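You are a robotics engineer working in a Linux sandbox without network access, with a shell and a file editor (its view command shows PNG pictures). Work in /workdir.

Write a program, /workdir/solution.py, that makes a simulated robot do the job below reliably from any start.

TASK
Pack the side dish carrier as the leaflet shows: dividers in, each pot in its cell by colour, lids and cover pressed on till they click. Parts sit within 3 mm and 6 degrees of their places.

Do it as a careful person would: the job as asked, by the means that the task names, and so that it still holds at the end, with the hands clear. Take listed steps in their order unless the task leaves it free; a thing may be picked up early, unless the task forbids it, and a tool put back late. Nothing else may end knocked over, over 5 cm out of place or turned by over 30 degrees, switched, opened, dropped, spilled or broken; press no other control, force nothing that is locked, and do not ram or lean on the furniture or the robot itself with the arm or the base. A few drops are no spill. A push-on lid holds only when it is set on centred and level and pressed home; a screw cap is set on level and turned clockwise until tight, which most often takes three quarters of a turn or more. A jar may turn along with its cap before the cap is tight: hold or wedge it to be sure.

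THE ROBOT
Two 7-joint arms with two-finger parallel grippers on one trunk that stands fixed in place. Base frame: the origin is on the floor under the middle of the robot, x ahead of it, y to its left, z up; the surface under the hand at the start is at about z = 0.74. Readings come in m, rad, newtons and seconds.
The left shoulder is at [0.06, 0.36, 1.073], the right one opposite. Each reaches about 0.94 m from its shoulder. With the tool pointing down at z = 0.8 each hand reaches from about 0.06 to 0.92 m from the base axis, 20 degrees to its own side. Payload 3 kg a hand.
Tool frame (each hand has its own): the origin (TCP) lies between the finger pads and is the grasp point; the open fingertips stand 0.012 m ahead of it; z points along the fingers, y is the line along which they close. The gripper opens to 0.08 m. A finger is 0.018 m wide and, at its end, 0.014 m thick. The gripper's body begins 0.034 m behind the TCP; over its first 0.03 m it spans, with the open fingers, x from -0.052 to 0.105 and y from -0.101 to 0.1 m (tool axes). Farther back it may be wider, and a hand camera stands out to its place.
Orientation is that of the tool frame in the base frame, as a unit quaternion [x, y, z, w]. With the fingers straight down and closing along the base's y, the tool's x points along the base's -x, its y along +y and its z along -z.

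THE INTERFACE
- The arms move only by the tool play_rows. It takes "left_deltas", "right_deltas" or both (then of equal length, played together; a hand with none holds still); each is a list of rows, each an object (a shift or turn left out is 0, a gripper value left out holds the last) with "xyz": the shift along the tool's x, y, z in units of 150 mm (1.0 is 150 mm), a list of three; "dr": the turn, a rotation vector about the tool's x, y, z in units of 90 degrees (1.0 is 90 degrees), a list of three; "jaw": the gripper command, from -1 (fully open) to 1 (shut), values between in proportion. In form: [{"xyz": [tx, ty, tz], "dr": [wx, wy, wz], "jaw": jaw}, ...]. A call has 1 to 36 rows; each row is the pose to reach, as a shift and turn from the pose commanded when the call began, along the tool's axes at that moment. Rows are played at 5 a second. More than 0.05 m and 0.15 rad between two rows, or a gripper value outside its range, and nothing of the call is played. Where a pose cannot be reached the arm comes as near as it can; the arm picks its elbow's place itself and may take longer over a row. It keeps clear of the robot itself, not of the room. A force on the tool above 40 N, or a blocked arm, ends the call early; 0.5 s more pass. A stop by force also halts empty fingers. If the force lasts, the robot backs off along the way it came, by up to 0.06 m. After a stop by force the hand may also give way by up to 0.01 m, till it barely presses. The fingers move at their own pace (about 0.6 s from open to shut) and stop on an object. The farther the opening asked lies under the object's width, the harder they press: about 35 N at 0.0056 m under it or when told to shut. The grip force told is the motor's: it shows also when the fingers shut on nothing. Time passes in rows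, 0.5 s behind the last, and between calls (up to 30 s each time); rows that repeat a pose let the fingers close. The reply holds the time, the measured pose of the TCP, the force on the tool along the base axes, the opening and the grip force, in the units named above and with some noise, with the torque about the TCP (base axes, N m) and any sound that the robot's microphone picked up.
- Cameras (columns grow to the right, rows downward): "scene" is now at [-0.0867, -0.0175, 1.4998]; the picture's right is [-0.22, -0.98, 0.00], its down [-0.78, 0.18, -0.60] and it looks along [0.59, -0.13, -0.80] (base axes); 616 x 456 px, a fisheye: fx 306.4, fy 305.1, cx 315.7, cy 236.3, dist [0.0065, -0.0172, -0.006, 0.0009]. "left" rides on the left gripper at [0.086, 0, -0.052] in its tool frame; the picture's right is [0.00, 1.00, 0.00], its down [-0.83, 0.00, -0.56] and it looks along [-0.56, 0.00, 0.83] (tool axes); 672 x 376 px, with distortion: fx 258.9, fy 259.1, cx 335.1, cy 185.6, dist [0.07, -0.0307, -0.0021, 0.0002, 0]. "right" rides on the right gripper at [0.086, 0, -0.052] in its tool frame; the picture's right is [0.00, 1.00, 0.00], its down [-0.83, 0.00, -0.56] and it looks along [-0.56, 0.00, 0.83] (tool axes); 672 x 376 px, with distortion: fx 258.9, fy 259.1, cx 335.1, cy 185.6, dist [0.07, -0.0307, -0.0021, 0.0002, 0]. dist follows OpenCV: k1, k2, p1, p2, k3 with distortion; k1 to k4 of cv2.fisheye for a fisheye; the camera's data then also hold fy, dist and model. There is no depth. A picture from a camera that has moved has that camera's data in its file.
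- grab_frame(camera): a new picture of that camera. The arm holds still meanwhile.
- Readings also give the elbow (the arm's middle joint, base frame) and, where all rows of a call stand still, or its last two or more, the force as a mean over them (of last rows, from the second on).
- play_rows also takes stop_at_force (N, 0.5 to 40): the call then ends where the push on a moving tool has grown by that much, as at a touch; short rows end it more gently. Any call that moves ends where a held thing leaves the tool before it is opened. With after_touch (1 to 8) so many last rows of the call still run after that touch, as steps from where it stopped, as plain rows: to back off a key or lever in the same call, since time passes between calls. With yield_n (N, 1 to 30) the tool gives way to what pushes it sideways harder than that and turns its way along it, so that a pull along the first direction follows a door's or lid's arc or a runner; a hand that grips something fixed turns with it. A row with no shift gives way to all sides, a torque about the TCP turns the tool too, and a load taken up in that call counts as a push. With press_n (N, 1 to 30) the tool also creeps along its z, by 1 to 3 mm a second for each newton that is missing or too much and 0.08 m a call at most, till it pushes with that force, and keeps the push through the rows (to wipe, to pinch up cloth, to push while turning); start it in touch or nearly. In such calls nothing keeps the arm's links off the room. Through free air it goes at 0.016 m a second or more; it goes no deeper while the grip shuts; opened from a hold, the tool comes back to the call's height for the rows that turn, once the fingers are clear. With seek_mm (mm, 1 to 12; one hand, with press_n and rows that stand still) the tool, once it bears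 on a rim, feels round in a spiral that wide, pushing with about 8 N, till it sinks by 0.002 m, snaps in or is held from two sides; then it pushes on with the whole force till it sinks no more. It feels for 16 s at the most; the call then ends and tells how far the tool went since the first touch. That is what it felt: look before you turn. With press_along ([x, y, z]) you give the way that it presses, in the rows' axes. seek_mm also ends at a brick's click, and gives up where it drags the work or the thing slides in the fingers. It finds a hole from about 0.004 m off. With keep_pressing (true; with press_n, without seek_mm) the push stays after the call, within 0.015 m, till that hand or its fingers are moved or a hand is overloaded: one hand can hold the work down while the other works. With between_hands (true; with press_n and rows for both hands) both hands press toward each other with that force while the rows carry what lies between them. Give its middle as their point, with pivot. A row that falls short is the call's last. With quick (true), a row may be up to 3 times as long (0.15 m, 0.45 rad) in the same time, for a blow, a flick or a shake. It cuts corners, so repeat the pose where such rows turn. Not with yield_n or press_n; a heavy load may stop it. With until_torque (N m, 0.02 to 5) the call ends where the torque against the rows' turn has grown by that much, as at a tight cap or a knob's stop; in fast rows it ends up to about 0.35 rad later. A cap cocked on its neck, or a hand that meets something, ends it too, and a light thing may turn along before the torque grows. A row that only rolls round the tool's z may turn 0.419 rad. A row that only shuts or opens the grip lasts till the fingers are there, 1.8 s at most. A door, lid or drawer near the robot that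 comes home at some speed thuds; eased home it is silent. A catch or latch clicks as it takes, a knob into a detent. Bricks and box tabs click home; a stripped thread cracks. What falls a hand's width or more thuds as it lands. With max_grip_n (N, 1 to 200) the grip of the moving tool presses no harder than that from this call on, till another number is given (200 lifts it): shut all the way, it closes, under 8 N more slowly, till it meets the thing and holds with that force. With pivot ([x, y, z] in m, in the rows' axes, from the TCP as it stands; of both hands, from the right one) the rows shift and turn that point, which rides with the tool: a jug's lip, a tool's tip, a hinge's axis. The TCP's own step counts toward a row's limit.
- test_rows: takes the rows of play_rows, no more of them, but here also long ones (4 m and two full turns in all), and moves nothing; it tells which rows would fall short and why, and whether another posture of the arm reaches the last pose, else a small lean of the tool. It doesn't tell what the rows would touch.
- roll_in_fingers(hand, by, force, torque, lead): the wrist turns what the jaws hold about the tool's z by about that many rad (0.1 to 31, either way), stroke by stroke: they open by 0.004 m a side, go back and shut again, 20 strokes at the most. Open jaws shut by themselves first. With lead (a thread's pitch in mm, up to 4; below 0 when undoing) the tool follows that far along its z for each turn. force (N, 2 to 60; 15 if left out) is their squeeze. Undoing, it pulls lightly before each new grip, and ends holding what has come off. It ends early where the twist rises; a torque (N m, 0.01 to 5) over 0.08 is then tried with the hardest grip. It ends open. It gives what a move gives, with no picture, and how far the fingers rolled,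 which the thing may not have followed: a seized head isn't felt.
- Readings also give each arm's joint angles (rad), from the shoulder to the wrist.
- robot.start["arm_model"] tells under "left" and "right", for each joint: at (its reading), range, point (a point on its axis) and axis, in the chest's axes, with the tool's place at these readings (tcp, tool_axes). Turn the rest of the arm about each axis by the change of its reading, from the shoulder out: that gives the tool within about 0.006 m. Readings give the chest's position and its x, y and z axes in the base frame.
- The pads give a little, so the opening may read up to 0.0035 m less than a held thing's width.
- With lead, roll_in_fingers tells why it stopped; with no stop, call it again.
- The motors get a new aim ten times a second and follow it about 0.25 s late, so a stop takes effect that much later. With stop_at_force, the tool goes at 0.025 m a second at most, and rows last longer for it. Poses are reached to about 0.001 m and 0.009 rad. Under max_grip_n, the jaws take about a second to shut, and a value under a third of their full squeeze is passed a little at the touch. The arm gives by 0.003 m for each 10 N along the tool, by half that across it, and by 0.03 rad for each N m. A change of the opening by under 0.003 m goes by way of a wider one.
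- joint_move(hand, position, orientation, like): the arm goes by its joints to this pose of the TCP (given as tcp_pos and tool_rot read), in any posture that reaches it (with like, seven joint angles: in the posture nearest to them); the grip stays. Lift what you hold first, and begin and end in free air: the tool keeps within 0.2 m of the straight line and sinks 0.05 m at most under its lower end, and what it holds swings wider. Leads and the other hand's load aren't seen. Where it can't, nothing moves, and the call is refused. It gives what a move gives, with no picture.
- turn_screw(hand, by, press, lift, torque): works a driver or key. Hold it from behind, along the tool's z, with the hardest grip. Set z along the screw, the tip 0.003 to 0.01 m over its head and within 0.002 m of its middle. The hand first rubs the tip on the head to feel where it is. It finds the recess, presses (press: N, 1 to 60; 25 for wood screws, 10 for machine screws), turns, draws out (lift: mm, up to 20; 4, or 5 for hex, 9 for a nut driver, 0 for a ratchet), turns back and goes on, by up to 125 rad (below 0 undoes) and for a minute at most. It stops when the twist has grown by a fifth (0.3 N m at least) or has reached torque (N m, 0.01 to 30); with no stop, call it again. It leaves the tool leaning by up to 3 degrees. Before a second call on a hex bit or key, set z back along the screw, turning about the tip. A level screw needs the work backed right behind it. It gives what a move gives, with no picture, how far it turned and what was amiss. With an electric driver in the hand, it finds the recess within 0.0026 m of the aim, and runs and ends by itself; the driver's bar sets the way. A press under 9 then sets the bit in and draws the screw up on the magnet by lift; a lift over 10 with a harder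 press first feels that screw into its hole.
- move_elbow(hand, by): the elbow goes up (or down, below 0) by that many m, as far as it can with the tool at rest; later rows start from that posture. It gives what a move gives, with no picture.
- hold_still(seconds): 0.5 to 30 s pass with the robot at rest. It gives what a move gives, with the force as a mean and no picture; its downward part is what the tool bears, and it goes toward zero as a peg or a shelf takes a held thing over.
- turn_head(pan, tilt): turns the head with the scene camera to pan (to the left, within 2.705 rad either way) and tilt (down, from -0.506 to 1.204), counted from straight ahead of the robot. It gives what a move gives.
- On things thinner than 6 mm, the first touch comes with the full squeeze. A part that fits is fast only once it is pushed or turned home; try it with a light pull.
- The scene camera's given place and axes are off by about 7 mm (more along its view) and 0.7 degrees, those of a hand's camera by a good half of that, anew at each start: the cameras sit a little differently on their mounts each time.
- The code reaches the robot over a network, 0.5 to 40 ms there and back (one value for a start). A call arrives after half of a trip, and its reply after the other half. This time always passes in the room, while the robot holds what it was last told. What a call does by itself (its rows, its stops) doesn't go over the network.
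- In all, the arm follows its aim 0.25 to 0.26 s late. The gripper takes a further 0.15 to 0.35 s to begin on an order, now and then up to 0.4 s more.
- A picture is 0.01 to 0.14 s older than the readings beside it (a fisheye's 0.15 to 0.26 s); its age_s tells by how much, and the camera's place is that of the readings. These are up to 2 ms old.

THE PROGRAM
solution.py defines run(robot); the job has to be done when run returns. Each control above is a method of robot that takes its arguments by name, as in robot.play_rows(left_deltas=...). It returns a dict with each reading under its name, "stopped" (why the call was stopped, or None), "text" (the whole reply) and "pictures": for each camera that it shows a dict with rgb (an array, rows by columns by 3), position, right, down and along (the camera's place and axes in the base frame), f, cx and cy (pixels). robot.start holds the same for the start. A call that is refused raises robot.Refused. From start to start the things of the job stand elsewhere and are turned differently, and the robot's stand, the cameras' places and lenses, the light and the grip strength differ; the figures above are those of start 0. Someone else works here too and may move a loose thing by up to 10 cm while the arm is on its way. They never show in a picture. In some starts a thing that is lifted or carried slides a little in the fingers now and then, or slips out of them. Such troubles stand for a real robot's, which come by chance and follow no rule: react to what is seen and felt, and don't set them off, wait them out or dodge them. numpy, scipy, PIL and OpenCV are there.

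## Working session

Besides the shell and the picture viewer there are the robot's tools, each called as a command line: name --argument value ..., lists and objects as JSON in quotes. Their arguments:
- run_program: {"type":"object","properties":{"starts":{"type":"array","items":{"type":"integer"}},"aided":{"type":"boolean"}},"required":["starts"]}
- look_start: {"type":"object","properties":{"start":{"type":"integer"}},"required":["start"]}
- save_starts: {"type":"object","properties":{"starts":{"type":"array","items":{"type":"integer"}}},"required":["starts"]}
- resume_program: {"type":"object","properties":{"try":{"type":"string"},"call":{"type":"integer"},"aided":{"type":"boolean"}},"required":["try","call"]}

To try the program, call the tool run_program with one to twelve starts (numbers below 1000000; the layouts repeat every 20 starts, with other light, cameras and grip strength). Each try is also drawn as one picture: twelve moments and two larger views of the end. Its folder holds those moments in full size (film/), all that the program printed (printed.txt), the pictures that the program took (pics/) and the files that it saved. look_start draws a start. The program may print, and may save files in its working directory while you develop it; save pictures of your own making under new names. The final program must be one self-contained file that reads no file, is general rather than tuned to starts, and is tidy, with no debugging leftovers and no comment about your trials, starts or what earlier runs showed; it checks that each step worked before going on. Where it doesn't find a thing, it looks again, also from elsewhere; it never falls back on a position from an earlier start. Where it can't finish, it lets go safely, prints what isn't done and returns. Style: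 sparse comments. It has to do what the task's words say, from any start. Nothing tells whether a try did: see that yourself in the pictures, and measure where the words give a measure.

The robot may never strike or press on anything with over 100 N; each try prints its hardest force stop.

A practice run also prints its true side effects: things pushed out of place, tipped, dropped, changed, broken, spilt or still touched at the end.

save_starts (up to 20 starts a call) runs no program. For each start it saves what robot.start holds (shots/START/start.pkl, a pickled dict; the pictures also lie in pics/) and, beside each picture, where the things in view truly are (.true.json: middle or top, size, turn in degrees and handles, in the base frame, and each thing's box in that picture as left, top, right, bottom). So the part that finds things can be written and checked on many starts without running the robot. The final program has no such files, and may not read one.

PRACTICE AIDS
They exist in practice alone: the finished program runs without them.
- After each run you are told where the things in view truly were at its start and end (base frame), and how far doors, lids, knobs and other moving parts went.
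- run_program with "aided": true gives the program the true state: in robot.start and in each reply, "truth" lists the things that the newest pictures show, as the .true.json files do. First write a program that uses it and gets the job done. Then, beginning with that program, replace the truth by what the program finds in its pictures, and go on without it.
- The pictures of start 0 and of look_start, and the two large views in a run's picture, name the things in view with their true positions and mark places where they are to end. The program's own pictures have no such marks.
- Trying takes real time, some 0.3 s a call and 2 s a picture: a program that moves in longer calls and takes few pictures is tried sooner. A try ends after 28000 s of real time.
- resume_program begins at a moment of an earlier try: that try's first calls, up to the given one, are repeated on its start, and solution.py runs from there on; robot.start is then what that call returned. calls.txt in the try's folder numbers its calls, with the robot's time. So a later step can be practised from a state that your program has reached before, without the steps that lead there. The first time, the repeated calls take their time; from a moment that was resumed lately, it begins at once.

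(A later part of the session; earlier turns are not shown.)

```bash
cd /workdir; cat src/00_head.py src/10_view.py src/25_fit.py src/30_arm.py
```

```text
"""Packs the side dish carrier: dividers, pots by colour, lids, cover. Units: m, rad, N."""
from collections import namedtuple
from contextlib import suppress
from itertools import product
from operator import itemgetter

import cv2
import numpy as np
from scipy.spatial.transform import Rotation

TABLE = 0.74
UP = np.array([0.0, 0.0, 1.0])
FINGERS_DOWN = np.diag([-1.0, 1.0, -1.0])
RANDOM = np.random.default_rng(0)


# ---------------------------------------------------------------- geometry

def turn(vector):
    return Rotation.from_rotvec(vector).as_matrix()


def turn_vector(matrix):
    return Rotation.from_matrix(matrix).as_rotvec()


def dot(a, b):
    return np.einsum("...i,...i", a, b)


def length(vector):
    return np.sqrt(dot(vector, vector))


def beyond(a, b):
    """Signed distance from a right-angled corner, given those from its two faces."""
    return np.hypot(np.maximum(a, 0), np.maximum(b, 0)) + np.minimum(np.maximum(a, b), 0)


def unit(vector):
    return vector / (length(vector)[..., None] + 1e-12)


def wrap(angle, period=2 * np.pi):
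    return (angle + period / 2) % period - period / 2


def grid(*axes):
    return np.stack(np.meshgrid(*axes, indexing="ij"), -1).reshape(-1, len(axes))


def spokes(angles):
    return np.stack([np.cos(angles), np.sin(angles), np.zeros_like(angles)], -1)


def ring(radius, height, count=16):
    return radius * spokes(np.arange(count) * 2 * np.pi / count) + height * UP


class Pose:
    def __init__(self, p=(0, 0, 0), R=np.eye(3)):
        self.p, self.R = np.array(p, float), np.array(R, float)

    def __matmul__(self, other):
        if isinstance(other, Pose):
            return Pose(self @ other.p, self.R @ other.R)
        return np.asarray(other) @ self.R.T + self.p

    def inverse(self):
        return Pose(-self.p @ self.R, self.R.T)

    def shifted(self, by):
        return Pose(self.p + by, self.R)

    def at_height(self, z):
        return Pose([self.p[0], self.p[1], z], self.R)

    def backed(self, by):
        return self.shifted(-by * self.R[:, 2])

    def nudged(self, step):
        return self @ Pose(step[:3], turn(step[3:]))

    @property
    def yaw(self):
        return np.arctan2(-self.R[0, 1], self.R[1, 1])

    @property
    def tilt(self):
        return np.arccos(np.clip(self.R[2, 2], -1, 1))


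def alike(a, b):
    corners = [[0, -0.03, 0], [0, 0.03, 0], [0, 0, -0.04]]
    return length(a @ corners - b @ corners).max() < 0.015


def spin(yaw):
    return Pose(R=turn(yaw * UP))


def upright(p, yaw=0.0):
    return Pose(p, turn(yaw * UP))


def tool_pose(p, yaw=0.0, lean=0.0):
    """Fingers down; a positive lean points them away from the hand camera's side."""
    return Pose(p, turn(yaw * UP) @ turn([0, -lean, 0]) @ FINGERS_DOWN)



# ---------------------------------------------------------------- pictures

LENS = Pose([0.0863, 0, -0.052], turn([0, -0.5969, 0]) @ turn(np.pi / 2 * UP))
FINGERTIP = grid([-0.011, 0.011], [-0.001, 0.017], [-0.012, 0.014])
FINGER = np.vstack([grid([-0.011, 0.011], [0, 0.018], [-0.004]), grid([-0.015, 0.015], [0, 0.045], [-0.04])])
PALM = grid([-0.03, 0.03], [-0.104, 0.104], [-0.035, -0.13])
WRIST = grid([-0.05, 0.05], [-0.05, 0.05], [-0.1, -0.25])
CAMERA_BODY = grid([0, 0.11], [-0.023, 0.023], [-0.034, -0.1])


def camera_pose(picture):
    axes = np.transpose([picture["right"], picture["down"], picture["along"]])
    return Pose(picture["position"], turn(turn_vector(axes)))


def opponent_colours(rgb):
    """Warmth, redness beyond that of the table's wood, and brightness, freed of the colour cast."""
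    pixels = rgb[::3, ::3].reshape(-1, 3).astype(float)
    pixels = pixels[(pixels.min(1) > 30) & (pixels.max(1) < 245)]
    cast = np.ones(3)
    for tolerance in (0.16, 0.08, 0.05):
        grey = pixels[(np.ptp(pixels / cast, axis=1) < tolerance * pixels.max(1)) & (pixels.min(1) > 70)]
        if len(grey) > 50:
            cast = np.median(grey / grey.mean(1, keepdims=True), 0)
    r, g, b = (pixels / cast).T
    wood = (r - b > 0.2 * r) & (r - b < 0.55 * r) & (r > g) & (g > b)
    hue = np.median((r - g)[wood] / (g - b)[wood]) if wood.sum() > 50 else 0.75
    r, g, b = cv2.split(cv2.GaussianBlur(rgb / cast, (0, 0), 0.6))
    return np.dstack([r - b, r - g - np.clip(hue, 0.6, 0.9) * (g - b), g]).astype(np.float32)


def tints(colours):
    """Relative warmth, relative redness and log brightness."""
    warmth, redness, green = np.moveaxis(colours, -1, 0)
    level = np.maximum(green, 0) + np.maximum(warmth, 0) / 2 + 10
    return np.stack([warmth / level, redness / level, 0.35 * np.log(level)], -1)


class Camera:
    """What is learnt about one camera: the offset of its readings and how it sits on its mount."""

    def __init__(self, picture, tool):
        given, nominal = camera_pose(picture), tool @ LENS
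        self.shift, self.twist = nominal.p - given.p, nominal.R @ given.R.T
        self.mount = Pose()

    def nudge(self, step):
        self.mount = self.mount.nudged(step)


class View:
    def __init__(self, picture, camera):
        self.picture, self.camera = picture, camera
        given = camera_pose(picture)
        self.nominal = Pose(given.p + camera.shift, camera.twist @ given.R)
        self.colours = opponent_colours(picture["rgb"])
        self.clear = np.pad(np.ones(np.subtract(self.colours.shape[:2], 8), np.uint8), 4)

    @property
    def pose(self):
        return self.nominal @ self.camera.mount

    def project(self, points):
        local = self.pose.inverse() @ points
        depth = np.maximum(local[..., 2], length(local[..., :2]) / 8)
        x, y = local[..., 0] / depth, local[..., 1] / depth
        k1, k2, p1, p2, k3 = self.picture["dist"]
        r = np.minimum(x * x + y * y, 2.6)
        gain = 1 + r * (k1 + r * (k2 + r * k3)) + 2 * (p1 * y + p2 * x)
        return np.stack([self.picture["f"] * (x * gain + p2 * r) + self.picture["cx"],
                         self.picture["fy"] * (y * gain + p1 * r) + self.picture["cy"]], -1).astype(np.float32)

    def sample(self, points):
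        """The colours at a table of points, and which of them the picture shows."""
        blocks = np.array_split(self.project(points), len(points) // 30000 + 1)
        return (np.vstack([cv2.remap(self.colours, pixels, None, cv2.INTER_CUBIC) for pixels in blocks]),
                np.vstack([cv2.remap(self.clear, pixels, None, cv2.INTER_NEAREST) for pixels in blocks]) > 0)

    def shows(self, points):
        return self.sample(points[:, None])[1][:, 0]

    def tint(self, places, patch, percentile=50):
        return np.percentile(tints(self.sample(places[:, None] + patch)[0]), percentile, axis=1)

    def hide(self, corners):
        cv2.fillConvexPoly(self.clear, cv2.convexHull(self.project(corners).astype(np.int32)), 0)

    def hide_fingers(self, tool, opening):
        for side in (-1, 1):
            for corners in (FINGERTIP, FINGER):
                self.hide(tool @ ((corners + [0, opening / 2, 0]) * [1, side, 1]))

    def hide_hand(self, tool, opening):
        self.hide_fingers(tool, opening)
        for corners in (PALM, WRIST, CAMERA_BODY):
            self.hide(tool @ corners)


# ---------------------------------------------------------------- matching outlines

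def hidden(thing, points, eye, others):
    """What is down in the pan counts as hidden, as the steel mirrors it, unless a fallen thing has to be made out."""
    rays = points[:, None] + (eye - points)[:, None] * np.linspace(0.1, 0.9, 40)[:, None] ** 2
    blocked = np.zeros(len(points), bool)
    for other in others:
        if other is not thing and other.distance(rays[::4, ::4]).min() < 0.03:
            blocked |= (other.gaps(rays) if thing.fallen else other.distance(rays)).min(1) < 0.001
    return blocked


def contrast(change, cues):
    expected = dot(change, cues[..., :3])
    return expected + (expected > -2) * cues[..., 3] * length(change * [1, 1, 0.6])


class Match:
    """The edges that a view shows within some pixels of a thing's outline."""

    def __init__(self, view, thing, others, window):
        pose, eye = thing.pose, view.pose.p
        points, normals, cues, shown = (column[0] for column in thing.outline((pose.inverse() @ eye)[None], 12))
        points, normals, cues = pose @ points[shown], normals[shown] @ pose.R.T, cues[shown]
        pixel = length(points - eye)[:, None] / view.picture["f"]
        steps = np.arange(-window - 1.5, window + 1.51, 0.25)
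        colours, clear = view.sample(points[:, None] + (normals * pixel)[:, None] * steps[:, None])
        slope, steps = contrast(colours[:, 8:] - colours[:, :-8], cues[:, None]), steps[5:-5]
        before, here, after = slope[:, :-2], slope[:, 1:-1], slope[:, 2:]
        peaks = np.where((here > before) & (here >= after), here, 0)
        best = np.arange(len(points)), np.argmax(peaks / (1 + (steps / window) ** 2), 1)
        bend = np.minimum(before + after - 2 * here, -1e-6)[best]
        self.points, self.normals = points, normals / pixel
        self.usable = clear[:, 4:-4].all(1) & ~hidden(thing, points, eye, others)
        self.offsets = steps[best[1]] + 0.125 * np.clip((before - after)[best] / bend, -1, 1)
        self.weights = self.usable * np.clip(peaks[best] / 6 - 0.5, 0, 1)

    def hits(self, tolerance):
        return self.weights * (abs(self.offsets) < np.maximum(1.2, tolerance * length(self.normals)))

    def rates(self, frame):
        """Pixels by which each edge point moves for shifts along and turns about a frame's axes."""
        return np.hstack([self.normals @ frame.R, np.cross(self.points - frame.p, self.normals) @ frame.R])


def support(views, thing, others, needed=0.5, tolerance=0.0007):
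    """The share of the outline that lies on edges; it counts less if too little of it is in sight."""
    matches = [Match(view, thing, others, round(tolerance * 3000)) for view in views]
    in_sight = sum(match.usable.mean() for match in matches)
    return sum(match.hits(tolerance).mean() for match in matches) / max(in_sight, needed)


def fit(views, slacks, others, windows=(4, 2.5, 1.5, 1.5)):
    """Moves things or camera mounts within their slack till the outlines lie on the edges."""
    slack = np.concatenate(list(slacks.values()))
    used = np.zeros(len(slack))
    columns = {item: slice(6 * index, 6 * index + 6) for index, item in enumerate(slacks)}
    pairs = [(view, item) for view in views for item in slacks if isinstance(item, Thing)]
    for window in windows:
        rows = []
        for view, thing in pairs:
            match = Match(view, thing, others, window)
            rate = np.zeros((len(match.points), len(slack)))
            rate[:, columns[thing]] = match.rates(thing.pose @ thing.grip)
            if view.camera in columns:
                rate[:, columns[view.camera]] = -match.rates(view.pose)
            rows.append((rate * slack, match.offsets, match.weights))
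        rates, offsets, weights = (np.concatenate(column) for column in zip(*rows))
        step = np.zeros(len(slack))
        for scale in window * np.array([1, 0.5, 0.3, 0.25, 0.25, 0.25]):
            weighted = rates.T * weights / (1 + ((offsets - rates @ step) / scale) ** 2)
            step = np.linalg.solve(weighted @ rates + np.eye(len(slack)), weighted @ offsets - used)
        used += step
        for item in slacks:
            item.nudge((step * slack)[columns[item]])


def rough_scores(views, thing, places, axes, gap):
    """How well the colours change across the outline, for many poses at once."""
    total = seen = expected = 0
    for view in views:
        points, normals, cues, shown = thing.outline(((view.pose.p - places)[:, None] @ axes)[:, 0], 4)
        (inner, clear), (outer, also) = (view.sample((points + way * normals) @ axes.swapaxes(-1, -2) + places[:, None])
                                         for way in (-gap, gap))
        scores, usable = np.tanh(contrast(outer - inner, cues) / 20), shown & clear & also
        if thing.fallen:
            scores = (scores + 2 * thing.has_tint(tints(inner)) - thing.has_tint(tints(outer))) / 3
        total, seen, expected = total + (scores * usable).sum(1), seen + usable.sum(1), expected + shown.sum(1)
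    return total / np.maximum(seen, 0.7 * expected / len(views) ** 0.5)


def hunt(views, thing, others, middles, axes, spread, gap, count=5):
    """A random search that scatters the best poses less and less; it starts from middles and axes of the thing."""
    brood = max(1, 3000 // len(middles))
    for scale in [1, *(0.5 * 0.75 ** np.arange(8))]:
        steps = RANDOM.normal(size=(len(middles), brood, 6)) * scale * np.asarray(spread)
        steps[:, 0] = 0
        middles = (middles[:, None] + steps[..., :3] @ axes.swapaxes(1, 2)).reshape(-1, 3)
        axes = np.repeat(axes, brood, 0) @ turn(steps[..., 3:].reshape(-1, 3))
        scores = rough_scores(views, thing, middles - axes @ thing.middle, axes, 0.0012 + gap * scale ** 0.7)
        scores *= has_room(thing, middles, axes, others)
        family = 1 if scale == 1 else brood
        best = scores.reshape(-1, family).argmax(1) + np.arange(0, len(scores), family)
        best = best[np.argsort(-scores[best])[:6 * count]]
        middles, axes, brood = middles[best], axes[best], 30
    return [Pose(middle, turned) @ Pose(-thing.middle) for middle, turned in zip(middles[:count], axes)]


def measure(views, thing, others, slack, reach=1.0, needed=0.5):
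    """Support and pose of the best fit close to where the thing is thought to be."""
    score, pose = best_fit(views, thing, others, [thing.pose], slack, needed)
    if score < thing.sure:
        spread = np.multiply(slack, reach)
        starts = hunt(views, thing, others, thing.pose @ thing.middle[None], thing.pose.R[None], spread, 0.002)
        score, pose = best_fit(views, thing, others, [thing.pose] + starts, slack, needed)
    return score, pose


def guesses(view, thing, places, turns, step, count):
    """The poses that fit best among all places and turns, no two of them close together."""
    found = []
    if len(places):
        scores = np.array([rough_scores([view], thing, places, axes, 0.7 * step) for axes in turns])
        while len(found) < count and scores.max() > 0.15:
            row, column = np.unravel_index(scores.argmax(), scores.shape)
            found.append(Pose(places[column], turns[row]))
            scores[:, length(places - places[column]) < 2.5 * step] = 0
    return found


def table_guesses(view, thing, others, middle, reach):
    """Likely poses on the free table around a place."""
    offsets = np.arange(-reach, reach, thing.search_step)
    places = grid(offsets, offsets, [0])
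    places = places[length(places) < reach] + [middle[0], middle[1], TABLE + thing.rest]
    places = places[view.shows(places + thing.grip.p) & (length((places - view.pose.p)[:, :2]) < 0.5)]
    if len(places):
        places = places[thing.colour_fits(view, places)]
    places = places[is_free(places + 0.005 * UP, thing, others)]
    return guesses(view, thing, places, [turn(yaw * UP) for yaw in thing.search_yaws], thing.search_step, 4)


def is_free(places, thing, others, room=0.015):
    free = np.ones(places.shape[:-1], bool)
    for other in others:
        if other is not thing and not other.rides_with(thing):
            free &= other.distance(places) > room
    return free


def has_room(thing, middles, axes, others):
    """Whether poses are above the table, and not those of another thing of the same kind."""
    probes = middles + np.multiply.outer([-0.7, 0, 0.7], thing.radius * axes[..., 0])
    alike = [other for other in others if type(other) is type(thing) and not other.missed]
    return is_free(probes, thing, alike, 0.007).any(0) & (probes[..., 2] > TABLE - 0.002).all(0)


def best_fit(views, thing, others, starts, slack, needed=0.5):
    """Support and pose of the best fit from any of the starts; the thing itself stays as it was."""
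    before, best = thing.local, (0.0, None)
    for thing.pose in starts:
        fit(views, {thing: slack}, others, (6, 4, 2.5, 1.5, 1.5))
        score = support(views, thing, others, needed)
        if score > best[0] + 0.02:
            best = score, thing.pose
    thing.local = before
    return best

# ---------------------------------------------------------------- arms

FINGER_SKIN = np.vstack([grid(np.linspace(-0.009, 0.009, 5), np.linspace(0, 0.014, 6), [0.012]),
                         np.linspace([0, 0.014, 0.012], [0, 0.017, 0], 5),
                         np.linspace([0, 0.017, 0], [0, 0.028, -0.025], 8)])
HAND_SKIN = np.vstack([grid([-0.025, 0, 0.025], np.linspace(-0.085, 0.085, 41), [-0.036]),
                       grid(np.linspace(-0.02, 0.02, 11), [-0.096, 0.096], [-0.041]),
                       grid([-0.025, 0.025], [-0.103, 0.103], [-0.065, -0.11]),
                       grid([-0.05, 0.05, 0.08, 0.105], [-0.02, 0.02], [-0.034, -0.08]),
                       ring(0.09, -0.15, 8), ring(0.07, -0.28, 8)])


class Trouble(Exception):
    """A step went wrong in a way that another attempt may mend."""


class Lost(Exception):
    """The job cannot be finished."""


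class HemmedIn(Lost):
    """No hand can get at a part."""


class Arm:
    def __init__(self, robot, name):
        self.robot, self.name, self.reply = robot, name, robot.start
        self.side = 1 if name == "left" else -1
        model = robot.start["arm_model"][name]
        chest = Pose(robot.start["chest position"], np.transpose(robot.start["chest axes"]))
        self.shoulder = chest @ model["point"][0]
        self.aim = Pose(self.read("tcp_pos"), turn(turn_vector(chest.R @ np.transpose(model["tool_axes"]))))
        self.doubt = np.array([0.2, 0.01])
        self.rest = tool_pose([0.37, self.side * 0.55, TABLE + 0.3], -self.side * 0.7)
        self.camera = Camera(robot.start["pictures"][name], self.aim)
        self.held, self.grasp, self.sounds, self.pressed = None, None, "", False

    def read(self, what):
        return np.array(self.reply[f"{self.name}_{what}"])

    @property
    def pose(self):
        return Pose(self.read("tcp_pos"), Rotation.from_quat(self.read("tool_rot")).as_matrix())

    @property
    def opening(self):
        return float(self.read("gripper_width"))

    @property
    def grips(self):
        return max(0.7 * self.grasp.width - 0.002, 0.0014) < self.opening < self.grasp.width + 0.002

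    @property
    def winding(self):
        return length(self.read("joint angles")[:3])

    def bearing(self, p):
        return np.arctan2(p[1] - self.shoulder[1], p[0] - self.shoulder[0])

    def unwrapped_yaw(self, pose):
        """The tool's yaw, counted so that it stays inside the last joint's range."""
        middle = self.bearing(pose.p) - self.side * np.pi / 4
        return middle + wrap(pose.yaw - middle)

    def strain(self, pose):
        """How awkward a tool pose is for this arm; infinite if it is out of reach."""
        along = pose.R[:, 2]
        flange = pose.p - 0.207 * along - self.shoulder
        outward = unit(flange - along * (flange @ along))
        stretch = length(flange - 0.088 * outward)
        roll = self.side * np.arctan2(-outward @ pose.R[:, 1], -outward @ pose.R[:, 0])
        roll = wrap(roll + np.pi / 4) - np.pi / 4
        if not (0.225 < stretch < 0.713 and -3.4 < roll < 1.8 and along[2] < -0.4):
            return np.inf
        excess = (stretch - 0.66) / 0.03, (0.3 - stretch) / 0.04, (-self.side * pose.p[1] - 0.17) / 0.09
        return 0.15 * roll ** 2 + (np.maximum(excess, 0) ** 2).sum()

    def rows(self, poses):
        steps = [self.aim.inverse() @ pose for pose in poses]
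        return [{"xyz": (step.p / 0.15).tolist(), "dr": (turn_vector(step.R) / (np.pi / 2)).tolist()} for step in steps]

    def play(self, poses, opening=None, **options):
        """Plays the poses as rows and keeps track of the commanded pose, from which rows count."""
        rows = self.rows(poses)
        if opening is not None:
            rows[0]["jaw"] = float(np.clip(1 - opening / 0.04, -1, 1))
        try:
            self.reply = self.robot.play_rows(**{f"{self.name}_deltas": rows}, **options)
        except self.robot.Refused as refusal:
            raise Trouble(f"a move was refused ({refusal})")
        self.sounds += str(self.reply.get("heard", ""))
        goal, tool = poses[-1], self.pose
        miss, twist = tool.p - goal.p, turn_vector(goal.R.T @ tool.R)
        arrived = not self.reply["stopped"] and not any("out of reach" in key for key in self.reply)
        self.doubt[0] += (length(goal.p - self.aim.p) / 0.2) ** 2
        if not arrived or self.pressed:
            self.doubt[0] = 1e6
        if length(twist) > 0.03 or "yield_n" in options:
            self.doubt[1] = 1e6
        self.pressed &= goal is self.aim
        # Running mean of the misses; a doubt of 1 is the scatter of a single arrival.
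        gain = self.doubt / (self.doubt + 1)
        self.aim = Pose(goal.p + gain[0] * miss, turn(turn_vector(goal.R @ turn(gain[1] * twist))))
        self.doubt = gain + [0.02, 0.002]
        return arrived

    def line(self, start, goal, step):
        """Rows along a straight line, eased at both ends."""
        swing = self.unwrapped_yaw(goal) - self.unwrapped_yaw(start)
        rest = turn_vector((turn(swing * UP) @ start.R).T @ goal.R)
        count = max(length(goal.p - start.p) / step, length(swing * UP + start.R @ rest) / 0.14)
        pace = np.r_[0.4, np.ones(int(count)), 0.55, 0.1]
        return [Pose(start.p + s * (goal.p - start.p), turn(s * swing * UP) @ start.R @ turn(s * rest))
                for s in np.cumsum(pace) / pace.sum()]

    def move(self, *goals, step=0.045, opening=None):
        legs = [self.line(a, b, step) for a, b in zip((self.aim,) + goals, goals)]
        poses = sum(legs, [])
        while poses:
            arrived = self.play(poses[:21], opening)
            if self.held and not self.grips:
                raise Trouble(f"the {self.held.name} has left the fingers")
            if not arrived:
                raise Trouble(f"the {self.name} arm did not arrive ({self.reply['stopped'] or 'out of reach'})")
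            poses, opening = poses[21:], None

    def reaches(self, *goals):
        poses = sum((self.line(a, b, 0.045)[::-4][::-1] for a, b in zip((self.aim,) + goals, goals)), [])
        return "fall short" not in self.robot.test_rows(**{f"{self.name}_deltas": self.rows(poses)})["text"]

    def feel(self, goal, force):
        """Goes slowly toward the goal; tells whether it got there without a touch."""
        count = int(np.clip(length(goal.p - self.aim.p) / 0.004 + 1, 1, 36))
        way = [Pose(p, goal.R) for p in np.linspace(self.aim.p, goal.p, count + 1)[1:]]
        return self.play(way, stop_at_force=force)

    def press(self, force, poses, **options):
        self.pressed = True
        self.play(poses, press_n=force, press_along=(-UP @ self.aim.R).tolist(), **options)

    def slide(self, way):
        """Presses on what lies under the first pose and takes it along the way."""
        self.feel(way[0].at_height(TABLE + 0.008), 3)
        self.press(12, [self.aim] * 8)
        way = [pose.at_height(self.aim.p[2]) for pose in way]
        self.press(12, way + way[-1:], stop_at_force=26)
        self.move(self.aim.shifted(0.03 * UP), step=0.02)

    def jaws(self, opening, **options):
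        self.play([self.aim] * 2, opening, **options)

    def unwind(self):
        """Returns to the posture of the start if the shoulder has wound itself up."""
        if self.winding > 1.4:
            with suppress(self.robot.Refused):
                self.reply = self.robot.joint_move(hand=self.name, position=self.aim.p.tolist(),
                                                   orientation=Rotation.from_matrix(self.aim.R).as_quat().tolist(),
                                                   like=list(self.robot.start[f"{self.name}_joint angles"]))
                self.aim = self.pose if self.reply["stopped"] else self.aim

    def look(self):
        view = View(self.robot.grab_frame(camera=self.name)["pictures"][self.name], self.camera)
        view.hide_fingers(self.pose, self.opening)
        return view

    def skin(self, pose, opening, loaded=True):
        """Points on the hand and the forearm, and on the fingers and what they hold, for a pose of the tool."""
        forearm = np.linspace(pose @ (-0.25 * UP), self.shoulder + 0.2 * UP, 6)
        finger = FINGER_SKIN + [0, opening / 2, 0]
        tips = [finger, finger * [1, -1, 1], grid([0], np.linspace(-0.5, 0.5, 16) * opening, [0.005])]
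        if self.held and loaded:
            tips.append(self.held.local @ self.held.hull)
        return np.vstack([pose @ HAND_SKIN, forearm]), pose @ np.vstack(tips)
```

```bash
cd /workdir; cat src/20_things.py; cat dev/t29.py; cat dev/sub.py
```

```text
# ---------------------------------------------------------------- things

# How the opponent colours change outward across an edge, and how much any other change counts.
Cue = namedtuple("Cue", "warmth redness brightness any", defaults=(0, 0, 0, 0))
TO_WOOD, FROM_WHITE, FROM_DARK = Cue(warmth=1), Cue(warmth=0.33, brightness=-0.6), Cue(brightness=0.6)
FROM_BROWN, FROM_STEEL = Cue(redness=-2, any=0.18), Cue(warmth=1, any=0.2)
TO_RIM, ANY_WAY = Cue(brightness=1.4), Cue(any=1)
POT_CUES = {"red": Cue(-0.1, -0.8), "green": Cue(0.3, 1, 0.1), "yellow": Cue(-0.5, 0.5, 0.1),
            "black": Cue(0.5, 0, 0.4), "white": Cue(1.3, 0, -0.4), "blue": TO_WOOD}
WOOD_TINT = (0.42, 0, 1.7)
POT_TINTS = {"red": (0.88, 0.6, 1.5), "green": (0.2, -0.38, 1.5), "yellow": (0.64, -0.07, 1.72),
             "black": (0.24, 0.03, 1.3), "white": (0.2, 0, 1.75), "blue": (-0.25, 0.03, 1.45)}


def arc(radius, height, middle, half, count, cue, shown=1):
    out = spokes(middle[:, None] + np.reshape(half, (-1, 1)) * (2 * np.arange(count) + 1 - count) / count)
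    return radius * out + height * UP, np.cross(UP, out), out, cue, np.reshape(shown, (-1, 1, 1))


def bar(start, end, outward, count, cue, shown=1):
    start, end, outward = (np.reshape(value, (-1, 1, 3)) for value in (start, end, outward))
    points = start + (end - start) * np.linspace(0.1, 0.9, count)[:, None]
    return points, end - start, outward, cue, np.reshape(shown, (-1, 1, 1))


def drum(eye, foot, low, rim, high, count, cue, shown=1):
    """The outline of a cylinder or cone, given by the radius and the height of its two ends."""
    near = np.arctan2(eye[:, 1], eye[:, 0])
    radius = foot + (rim - foot) * (eye[:, 2] - low) / (high - low)
    half = np.arccos(np.clip(radius / (length(eye[:, :2]) + 1e-9), -1, 1))
    for *end, facing in ((rim, high, eye[:, 2] > high), (foot, low, eye[:, 2] < low)):
        span = np.where(facing, np.pi - half, half)
        yield arc(*end, near + np.pi * facing, span, 2 * count, cue, shown & (span > 1))
    for out in (spokes(near + half), spokes(near - half)):
        yield bar(foot * out + low * UP, rim * out + high * UP, out, count // 2, cue, shown & (half > 1))


def sides(half_x, half_y, height):
    """The ends and the outward direction of each side of a level rectangle."""
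    for out in spokes(np.arange(4) * np.pi / 2).round():
        half, along = np.array([half_x, half_y, 0]), np.cross(UP, out)
        yield (out - along) * half + height * UP, (out + along) * half + height * UP, out


class Thing:
    """Has its origin under its middle, and rests on the table or rides with a holder."""

    solids = []  # half length, half width, corner radius, bottom, top
    symmetry = np.pi  # 0 if round
    rest = 0.0
    grip_height = 0.0
    search_step = 0.005
    sure = 0.85  # share of the outline that leaves no doubt

    def __init__(self, name):
        self.name, self.holder, self.local = name, None, Pose()
        self.found, self.missed, self.fallen, self.astray = False, True, False, False

    @property
    def pose(self):
        return self.holder.pose @ self.local if self.holder else self.local

    @pose.setter
    def pose(self, pose):
        self.local = self.holder.pose.inverse() @ pose if self.holder else pose

    @property
    def undisturbed(self):
        return not (self.holder or self.missed or self.fallen)

    @property
    def radius(self):
        return self.solids[0][0]

    @property
    def grip(self):
        return Pose(self.grip_height * UP)

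    @property
    def level_slack(self):
        return np.array([0.01, 0.01, 0, 0, 0, 0.1 * bool(self.symmetry)])

    @property
    def search_yaws(self):
        return np.arange(0, self.symmetry + 1e-6, 1.2 * self.search_step / self.radius)

    @property
    def footprint(self):
        if not self.symmetry:
            return ring(self.radius, 0)
        return grid(np.linspace(-1, 1, 11), np.linspace(-1, 1, 7), [0]) * self.solids[0][:3]

    @property
    def middle(self):
        return self.solids[0][4] / 2 * UP

    @property
    def hull(self):
        return np.vstack([self.footprint * [x / self.radius, y / self.solids[0][1], 0] + z * UP
                          for x, y, _, *heights in self.solids for z in heights])

    def nudge(self, step):
        self.local = (self.local @ self.grip).nudged(step) @ self.grip.inverse()

    def found_at(self, pose):
        self.pose, self.found, self.missed = pose, True, False

    def ride_with(self, holder):
        self.holder, self.pose = holder, self.pose

    def rides_with(self, other):
        return self.holder is other or isinstance(self.holder, Thing) and self.holder.rides_with(other)

    def turned_like(self, pose):
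        """Its own pose, given in the turn closest to that pose among those that look the same."""
        yaw = (pose.inverse() @ self.pose).yaw
        return self.pose @ spin((wrap(yaw, self.symmetry) if self.symmetry else 0) - yaw)

    def levelled(self, pose):
        return upright(pose @ self.grip.p, pose.yaw) @ self.grip.inverse()

    def offset_from(self, pose):
        """How far its farthest point is from where it would be in that pose."""
        return length(self.turned_like(pose) @ self.footprint - pose @ self.footprint).max()

    def distance(self, points):
        x, y, z = np.moveaxis(self.pose.inverse() @ points, -1, 0)
        nearest = np.inf
        for half_x, half_y, corner, bottom, top in self.solids:
            level = beyond(abs(x) - half_x + corner, abs(y) - half_y + corner) - corner
            nearest = np.minimum(nearest, beyond(level, np.maximum(bottom - z, z - top)))
        return nearest

    def gaps(self, points):
        """Like the distance, but a hollow counts as free."""
        return self.distance(points)

    def outline(self, eye, count):
        """Edge points as seen from each eye, with their normals, their cues and whether they show."""
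        edges = []
        for *lines, cue, shown in self.edges(eye, count):
            edges.append([*np.broadcast_arrays(*lines, shown, eye[:, None])])
            edges[-1].append(np.ones_like(edges[-1][0][..., :1]) * cue)
        points, along, outward, shown, eyes, cues = (np.concatenate(column, 1) for column in zip(*edges))
        normals = unit(np.cross(along, points - eyes))
        return points, normals * np.sign(dot(normals, outward))[..., None], cues, shown[..., 0] > 0

    def colour_fits(self, view, places):
        return np.ones(len(places), bool)

    def looks_right(self, views, place):
        return True


class Table(Thing):
    solids = [(2, 2, 0, 0, TABLE)]


class Lane(Thing):
    """The room that an arm needs between its shoulder and a place."""

    def __init__(self, shoulder, place, half_width):
        super().__init__("lane")
        way = (place - shoulder)[:2]
        self.solids = [(length(way) / 2 + half_width, half_width, half_width, -1, 1)]
        self.pose = upright((shoulder + place) / 2, np.arctan2(way[1], way[0]))


class Leaflet(Thing):
    solids = [(0.213, 0.03, 0, 0, 0.305)]
    search_step, sure = 0.014, 0.75
    search_yaws = np.linspace(-0.6, 0.6, 17) - np.pi / 2
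    slope = turn([-0.46, 0, 0])

    def distance(self, points):
        return super().distance(self.pose @ (self.pose.inverse() @ points @ self.slope - [0, 0.03, 0]))

    def edges(self, eye, count):
        corner, up = np.array([self.radius, 0, 0]), self.slope @ UP
        yield bar(-corner, corner, -up, 3 * count, TO_WOOD)
        for end in (-corner, corner):
            yield bar(end, end + 0.1 * up, end, count, TO_WOOD)

    def colour_fits(self, view, places):
        return view.tint(places, ring(0.025, 0), 20)[:, 0] < 0.1


class Rack(Thing):
    solids = [(0.061, 0.043, 0, 0, 0.005)]

    def distance(self, points):
        x, y, z = abs(np.moveaxis(self.pose.inverse() @ points, -1, 0))
        posts = beyond(beyond(abs(x - 0.05) - 0.004, y - 0.037), z - 0.016)
        return np.minimum(super().distance(points), posts)

    def edges(self, eye, count):
        for start, end, out in sides(0.061, 0.043, 0.005):
            yield bar(start, end, out, 2 * count, FROM_WHITE)


class Pan(Thing):
    solids = [(0.1085, 0.0745, 0, 0, 0.016), (0.103, 0.069, 0, 0, 0.026)]
    search_step = 0.01
    floor, pitch = 0.004, 0.068

    def room_inside(self, points):
        x, y, z = np.moveaxis(self.pose.inverse() @ points, -1, 0)
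        return np.min([0.1 - abs(x), 0.066 - abs(y), z - self.floor], 0)

    def outward(self, point):
        """The direction in which the wall faces that is closest to the point."""
        point = self.pose.inverse() @ point
        return self.pose.R @ max(sides(*self.solids[0][:3]), key=lambda side: (point - side[0]) @ side[2])[2]

    def gaps(self, points):
        return np.maximum(self.distance(points), self.room_inside(points))

    def edges(self, eye, count):
        for flange, rim in zip(sides(0.1083, 0.0744, 0.0159), sides(0.103, 0.069, 0.0259)):
            over_flange, over_rim = eye - flange[0], eye - rim[0]
            wider = over_flange @ rim[2] * over_rim[:, 2] < over_rim @ rim[2] * over_flange[:, 2]
            start, end, out = np.where(wider[:, None, None], flange, rim).swapaxes(0, 1)
            underside = np.outer(over_flange @ rim[2] > 0, 0.002 * UP)
            yield bar(start - underside, end - underside, out, 2 * count, TO_WOOD)


# The tool's pose in the part's frame; sway is how the shutting fingers move the part.
# A makeshift grasp only serves to pick up a part that has fallen.
Grasp = namedtuple("Grasp", "cost pose width opening makeshift sway", defaults=(False, Pose()))


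class Part(Thing):
    """A thing that is to end on a seat in the pan."""

    width, opening, release, squeeze = 0.0, 0.0, 0.0, 30
    depth = 0.0  # from free air down to the seat
    tolerance, seat_slack, grip_slack = 0.003, [0.01, 0.01, 0, 0, 0, 0], [0.004, 0, 0.004, 0, 0.1, 0]
    leans = (0, -0.2, 0.2, -0.4)
    pick_spins = seat_spins = (0, np.pi)
    clicks, needs_watching, stands_alone = False, False, True
    upright_bias = 0.04  # how much more readily it is taken to have landed right side up

    def __init__(self, name, seat):
        super().__init__(name)
        self.seat, self.attempts, self.failed_grasps = seat, 0, []
        self.clicked, self.done = False, False

    @property
    def flip(self):
        return Pose(2 * self.middle, turn([np.pi, 0, 0]))

    def markings(self, view, pose):
        """Up to 1 if the view shows what tells its top from its bottom where it should be, down to -1 if not."""
        return 0

    def grasps(self):
        for lean in self.leans:
            pose = tool_pose((self.grip_height + 0.006 * abs(lean)) * UP, 0, lean)
            yield Grasp(5 * abs(lean), pose, self.width, self.opening)
            yield Grasp(5 * abs(lean) + 2, pose, self.width, self.release)

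    def makeshift_grasps(self):
        """Across a round part's waist; the closer to its top the hand comes from, the better."""
        width = 2 * self.radius
        for lean, back, room in grid(np.arange(-20, 12) * np.pi / 20, [0.003, 0.01], [0.008, 0.02]):
            cost = 10 + 8 * abs(wrap(lean + 0.25)) + 300 * back - 50 * room
            pose = tool_pose((1 + 0.3 * np.cos(lean)) * self.middle, 0, lean).backed(back)
            yield Grasp(cost, pose, width, width + room, True)

    def second_grasp(self, first):
        """How the other hand takes over what the first grasp cannot turn upright, or None if it can."""
        if first.R[2, 2] > 0.3:
            return Grasp(0, tool_pose(self.grip.p + 0.001 * UP, first.yaw + np.pi, 0.2), self.width, self.width + 0.011)
        return None


class Divider(Part):
    rest, grip_height, search_step, sure = 0.005, 0.032, 0.0025, 0.7
    width, opening, release, depth = 0.003, 0.013, 0.012, 0.04
    seat_slack, needs_watching, stands_alone = [0, 0.005, 0.002, 0, 0.02, 0.04], True, False
    height, upright_bias = 0.034, 0.1

    def __init__(self, name, seat, half_length, notches):
        super().__init__(name, seat)
        self.solids, self.notches = [(half_length, 0.0015, 0, 0, self.height)], notches

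    def edges(self, eye, count):
        top = self.height * UP
        for start, end, out in sides(self.radius - 0.0002, 0.0015, 0):
            facing, along = (eye - end) @ out > 0, np.cross(UP, out)
            yield bar(end, end + top, out + along, count, FROM_BROWN, facing != ((eye - end) @ along > 0))
            if out[1]:
                yield bar(start + top, end + top, out + UP, count, FROM_BROWN, facing != (eye[:, 2] > self.height))
                yield bar(start, end, out - UP, count, FROM_BROWN, facing != (eye[:, 2] < 0))

    def has_tint(self, tint):
        return (tint[..., 1] > 0.09) & (tint[..., 1] < 0.4) & (tint[..., 0] < 0.75)

    def colour_fits(self, view, places):
        return self.has_tint(view.tint(places, [0.026 * UP]))

    def markings(self, view, pose):
        def gaps(pose):
            colours, shown = view.sample(pose @ (grid(*self.notches)[:, None] + grid(across, [0], [0])))
            return 3 + (np.ptp(colours[..., 2], axis=1) * shown.all(1)).mean()

        facing, across = unit(pose.inverse() @ view.pose.p - self.middle)[1], np.linspace(-0.006, 0.006, 13)
        return min(1, 3 * facing ** 2) * np.tanh(np.log(gaps(pose) / gaps(pose @ self.flip)))

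    def laid_flat(self):
        pose = self.pose @ Pose(self.middle)
        face = pose.R[:, 1] * np.sign(pose.R[2, 1])
        return Pose(pose.p, turn(np.cross(face, UP)) @ pose.R).at_height(TABLE + self.width / 2) @ Pose(-self.middle)

    def grasps(self):
        """Rolled, high or off the middle, the hand finds room. A deep grip rights a leaning divider."""
        shifts = [0, -0.018, 0.018, -0.055, 0.055]
        options = grid([0, -0.08, 0.08, -0.16, 0.16], shifts, [0, 0.004], [0, -0.25])
        if self.fallen:
            shifts = np.linspace(-1, 1, 5) * (self.radius - 0.018)
            options = np.vstack([options, grid(np.linspace(-0.9, 0.9, 13), shifts, [-0.008], [0])])
        for roll, shift, rise, lean in options:
            cost = 12 * abs(roll) + 40 * abs(shift) + 200 * abs(rise) + 8 * abs(lean)
            pose = Pose([shift, 0, self.grip_height + rise], turn([roll, 0, 0])) @ tool_pose([0, 0, 0], 0, lean)
            opening = max(self.opening, 0.008 + 0.027 * np.tan(abs(roll)))
            yield Grasp(cost, pose, self.width, opening, sway=Pose(0.004 * UP, turn([roll, 0, 0])).backed(0.004))

    def makeshift_grasps(self):
        """By its two long edges."""
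        shifts = np.linspace(0.034, self.radius - 0.003, 4)
        for side, roll, shift, lean, room in grid([-1, 1], [0, -0.25, 0.25], shifts, [0, -0.3, 0.3], [0.006, 0.016]):
            cost = 10 + 12 * abs(roll) + 20 * shift + 9 * abs(lean) - 100 * room
            face = Pose(self.middle + [shift - 0.03 * abs(lean), 0, 0], turn([side * np.pi / 2 + roll, 0, 0]))
            pose = (face @ tool_pose([0, 0, 0], np.pi, lean)).backed(0.013 + 0.01 * abs(lean) - 0.017 * abs(roll))
            yield Grasp(cost, pose, self.height, self.height + room, True)

    def second_grasp(self, first):
        return Grasp(0, tool_pose([first.p[0] - 0.09, 0, self.grip_height]), self.width, 0.04)


class Pot(Part):
    solids = [(0.026, 0.026, 0.026, 0, 0.046)]
    symmetry, grip_height = 0, 0.0475
    width, opening, release, squeeze, depth = 0.052, 0.08, 0.06, 20, 0.04
    pick_spins = np.arange(24) * np.pi / 12
    seat_spins = grid(np.arange(4) * np.pi / 2, [0.6, np.pi / 4, 0.97]).sum(1)

    def __init__(self, colour, seat):
        super().__init__(f"{colour} pot", seat)
        self.colour, self.sure = colour, 0.65 if colour == "black" else 0.75

    def edges(self, eye, count):
        cue = ANY_WAY if self.holder or self.fallen else POT_CUES[self.colour]
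        if self.colour != "black" or not isinstance(self.holder, Pan):  # its wall mirrors the steel
            yield from drum(eye, 0.0229, 0.001, 0.0258, 0.0458, count, cue)
        yield arc(0.0241, 0.0458, 0 * eye[:, 0], np.pi, 3 * count, TO_RIM, unit(eye - 0.046 * UP)[:, 2] > 0.25)

    def makeshift_grasps(self):
        """Also by its two ends, to get it out of a cell."""
        yield from super().makeshift_grasps()
        height = 2 * self.middle[2]
        for yaw, back in grid([0, np.pi], [0.015, 0.024, 0.029]):
            pose = Pose(self.middle, turn([np.pi / 2, 0, 0])) @ tool_pose([0, 0, 0], yaw)
            yield Grasp(28 + 100 * back, pose.backed(back), height, height + 0.014, True)

    def has_tint(self, tint, rivals=(WOOD_TINT,)):
        nearest = length(tint[..., None, :] - [*POT_TINTS.values(), *rivals]).argmin(-1)
        return nearest == list(POT_TINTS).index(self.colour)

    def markings(self, view, pose):
        """The food is mottled, the bottom plain."""
        facing, across = unit(pose.inverse() @ view.pose.p - self.middle)[2], np.linspace(-0.011, 0.011, 7)
        colours, shown = view.sample(pose @ grid(across, across, [0.046 * (facing > 0)]).reshape(7, 7, 3))
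        mottling = np.median(abs(np.diff(tints(colours)[..., 2], 2)))
        return facing * np.tanh(np.log(mottling / 0.018 + 0.01)) * (shown.all() and abs(facing) > 0.3)

    def colour_votes(self, view, places):
        """For each place 1 if a pot there has this wall colour, -1 if not, 0 if its wall does not show."""
        eye = view.pose.p - places
        wall = 0.025 * spokes(np.arctan2(eye[:, 1:2], eye[:, :1]) + np.linspace(-0.8, 0.8, 7)) + 0.032 * UP
        shown = (length(eye[:, :2]) > 0.35 * eye[:, 2]) & view.shows(places + wall[:, 3])
        return np.where(self.has_tint(view.tint(places, wall), ()), 1, -1) * shown

    def colour_fits(self, view, places):
        return self.colour_votes(view, places) > 0

    def looks_right(self, views, place):
        return sum(self.colour_votes(view, place[None])[0] for view in views) > 0


class Lid(Part):
    solids = [(0.029, 0.029, 0.029, 0, 0.009), (0.008, 0.008, 0.008, 0.008, 0.023)]
    symmetry, grip_height = 0, 0.0235
    width, opening, release, depth = 0.016, 0.045, 0.03, 0.016
    pick_spins = seat_spins = np.arange(24) * np.pi / 12
    clicks, tolerance, grip_slack = True, 0.002, [0.004, 0, 0.004, 0, 0.02, 0]
    on_pot = Pose(0.0395 * UP)

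    def __init__(self, pot):
        super().__init__(f"lid of the {pot.name}", pot.seat @ self.on_pot)
        self.pot = pot

    def edges(self, eye, count):
        near = np.arctan2(eye[:, 1], eye[:, 0])
        if self.fallen:
            above = eye[:, 2] > 0.0045
            yield from drum(eye, 0.0291, 0.0002, 0.0291, 0.0091, count, ANY_WAY)
            yield from drum(eye, 0.008, 0.009, 0.008, 0.0225, count // 2, ANY_WAY, above)
            yield arc(0.0262, 0, near + np.pi, 1.5, count, TO_RIM, ~above)
        elif isinstance(self.holder, Arm):  # shaded by the hand
            yield arc(0.0291, 0.0091, near, np.pi, 4 * count, ANY_WAY)
            yield arc(0.0291, 0.0002, near, 1.2, 2 * count, ANY_WAY)
        else:
            yield arc(0.0291, 0.0091, near, np.pi, 4 * count, FROM_WHITE)

    def has_tint(self, tint):
        return (length(tint[..., :2]) < 0.13) & (tint[..., 2] > 1.45)

    def colour_fits(self, view, places):
        return self.has_tint(view.tint(places, ring(0.017, 0.009, 8)))


class Cover(Part):
    solids = [(0.108, 0.074, 0, 0, 0.057), (0.04, 0.007, 0, 0.056, 0.084)]
    grip_height, search_step = 0.076, 0.006
    width, opening, release, squeeze, depth = 0.015, 0.045, 0.04, 60, 0.06
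    seat_slack = [0.005, 0.005, 0.002, 0.02, 0.02, 0.05]
    leans = (0, -0.2, 0.2)
    clicks, needs_watching = True, True

    def edges(self, eye, count):
        cue = FROM_STEEL if self.holder or self.fallen else TO_WOOD
        for start, end, out in sides(0.10755, 0.0737, 0.05705):
            yield bar(start, end, out, 2 * count, cue, (eye - end) @ out < 0)
        for start, end, out in sides(0.0393, 0.0066, 0.0824):
            yield bar(start, end, out, count, FROM_DARK, (eye - end) @ out < 0)

    def makeshift_grasps(self):
        return []

    def has_tint(self, tint):
        return length(tint[..., :2]) < 0.2

    def colour_fits(self, view, places):
        return view.tint(places, ring(0.002, 0.08, 3))[:, 2] < 1.55

from off import *
ims=[]
for run,idx in (('025_start71',(21,33,39,51,57,75)),('022_start10',(22,40,46,58)),('024_start11',(15,21)),('023_start7',(21,39,63))):
    V=load(run)[0];S=state(V[14]);B=Bench.__new__(Bench);B.rack=Rack('rack')
    D=[t for k,t in state(V[13]).items() if 'divider' in k];B.rack.pose=Pose(np.mean([d.pose.p for d in D],0),D[0].pose.R).at_height(TABLE)
    for i in idx:
        vs=[V[i+k] for k in range(3)];S=state(vs[0]);S0=state(V[i-1]);B.things=[S0[k] if t.fallen else t for k,t in S.items()];state(vs[0])
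        t0=time.time();s,p=measure(vs,B.rack,B.known,B.rack.level_slack,4,1.2);print(run,i,f'{s:.2f} moved {B.rack.offset_from(p)*1000:.0f} {time.time()-t0:.1f}s',end='; ')
        if s>.6:B.rack.pose=p
        ims.append(draw(vs[1],[B.rack],1.5,(B.rack.pose.p,170,140),B.known))
sheet(ims,5)
V=load('025_start71')[0]
for i in (78,79,80):
    v=V[i];t=state(v)['left short divider'];p0=t.pose
    class A: pose=v.tool;look=staticmethod(lambda:v)
    t0=time.time();Handler.measure_pivot(None,A,t);print('\n',support([v],t,[],.3),turn_vector(p0.R.T@t.pose.R),(t.pose.inverse()@v.tool@(.011*UP))*1000,time.time()-t0,end='')
def sub(f,*pairs):
    import glob
    f,=glob.glob('/workdir/src/'+f+'*') or [f]
    s=open(f).read()
    for a,b in zip(pairs[::2],pairs[1::2]):
        if isinstance(a,tuple):
            assert s.count(a[0])==1,(f,a[0],s.count(a[0]))
            i=s.index(a[0]);j=s.index(a[1],i+len(a[0])) if a[1] else len(s);s=s[:i]+b+s[j:]
            continue
        assert s.count(a)==1,(f,a,s.count(a))
        s=s.replace(a,b)
    open(f,'w').write(s)
```

```bash
cd /workdir/dev; cat off.py | head -80; sed -i 's/if s>.6:/if s>.4:/' t29.py; python t29.py
```

```text
import glob,pickle,json,time,sys
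for f in sorted(glob.glob('/workdir/src/*.py')): exec(compile(open(f).read(),f,'exec'))
np.set_printoptions(suppress=True,linewidth=220,precision=2)
def load(run):
    run=glob.glob(f'/workdir/runs/{run}')[0]; n=int(run.split('start')[1].split('_')[0])
    try: S=pickle.load(open(run+'/start.pkl','rb'))
    except FileNotFoundError: S=pickle.load(open(f'/workdir/shots/{n}/start.pkl','rb'))
    L=pickle.load(open(run+'/log.pkl','rb'))
    cams={h:Camera(S['pictures'][h],Pose(S[h+'_tcp_pos'],turn(turn_vector(np.transpose(S['chest axes'])@np.transpose(S['arm_model'][h]['tool_axes']))))) for h in('left','right')}
    class Views(list):
        def __getitem__(s,i):
            v=list.__getitem__(s,i)
            if v is None:
                e=L[i]
                if e[1]['rgb'].ndim<3: e[1]['rgb']=cv2.imdecode(e[1]['rgb'],1)
                v=s[i]=View(e[1],cams[e[0]]);v.hand=e[0];v.tool=v.nominal@LENS.inverse();v.entry=e
                v.hide_fingers(v.tool,e[2].get(e[0]+'_gripper_width',0.08))
            return v
    return Views([None]*len(L)),cams,n
COL=['red','green','yellow','black','white','blue']
def make(nm):
    t=Lid(Pot('red',Pose())) if nm.startswith('lid') else Pan('pan') if nm=='pan' else Divider(nm,Pose(),.0995 if 'long' in nm else .0655,([-.034,.034],[0],np.linspace(.022,.03,3)) if 'long' in nm else ([0],[0],np.linspace(.004,.012,3))) if 'divider' in nm else Cover('cover',Pose()) if 'cover' in nm else Leaflet(nm) if 'leaf' in nm else Pot(nm.split()[0],Pose())
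    t.name=nm;t.found=True;return t
def state(v):
    out={};v.camera.mount=Pose(*v.entry[4])
    for k,x in v.entry[5].items(): out[k]=make(k);out[k].pose=Pose(*x[:2]);out[k].fallen=x[2]=='fallen'
    return out
def truth(n):
    T=json.load(open(f'/workdir/shots/{n%20}/pics/000_scene.true.json'))['things'];out=[]
    for t in T:
        nm=t['name']
        th=make('pan' if 'pan' in nm else nm if 'pot' not in nm else 'lid' if 'lid' in nm else COL[[k in nm for k in('kimchi','spinach','radish','black','sprout','seaweed')].index(True)]+' pot')
        th.pose=upright([*t['centre'][:2],TABLE+th.rest],np.radians(t.get('yaw') or 0));th.true=th.pose;out.append(th)
    return out
def draw(v,things,sc=2,crop=None,others=None):
    im=v.picture['rgb'][...,::-1].copy(); im[v.clear==0]=im[v.clear==0]*[1,.7,1]
    im=cv2.resize(im,None,fx=sc,fy=sc,interpolation=cv2.INTER_CUBIC)
    for t in things:
        m=Match(v,t,things if others is None else others,1.5)
        for u,w,o in zip(v.project(m.points),m.weights,m.offsets):
            if abs(u).max()<2000: cv2.circle(im,tuple(map(int,np.round(((u+.5)*sc-.5)*16))),14,(0,255,0) if w>.3 and abs(o)<1.2 else (255,0,255),-1,cv2.LINE_AA,4)
    if crop is not None:
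        u=v.project(crop[0]);w,h=crop[1:];im=cv2.getRectSubPix(im,(int(w*sc),int(h*sc)),(float(round(u[0]*sc)),float(round(u[1]*sc))))
    return np.ascontiguousarray(im[::-1,::-1])
def sheet(ims,cols,out='/workdir/dev/m.png'):
    ims=list(ims)
    while len(ims)%cols: ims.append(0*ims[0])
    cv2.imwrite(out,np.vstack([np.hstack(ims[i:i+cols]) for i in range(0,len(ims),cols)]))
025_start71 21 0.53 moved 2 0.6s; 025_start71 33 0.52 moved 64 0.6s; 025_start71 39 0.65 moved 37 0.6s; 025_start71 51 0.72 moved 15 0.6s; 025_start71 57 0.66 moved 17 0.6s; 025_start71 75 0.72 moved 2 0.6s; 022_start10 22 0.60 moved 2 0.5s; 022_start10 40 0.75 moved 27 0.5s; 022_start10 46 0.77 moved 21 0.5s; 022_start10 58 0.78 moved 20 0.6s; 024_start11 15 0.64 moved 1 0.6s; 024_start11 21 0.47 moved 78 0.6s; 023_start7 21 0.89 moved 2 0.0s; 023_start7 39 0.75 moved 12 0.5s; 023_start7 63 0.84 moved 2 0.5s; 
 0.9743589743589743 [-0.03 -0.01  0.42] [26.12  1.8  16.63] 0.24408435821533203
 1.0 [-0.03 -0.01  0.43] [26.03  1.79 16.7 ] 0.25643277168273926
 0.9575862378996989 [-0.03 -0.01  0.43] [26.31  1.89 16.71] 0.2542076110839844
```

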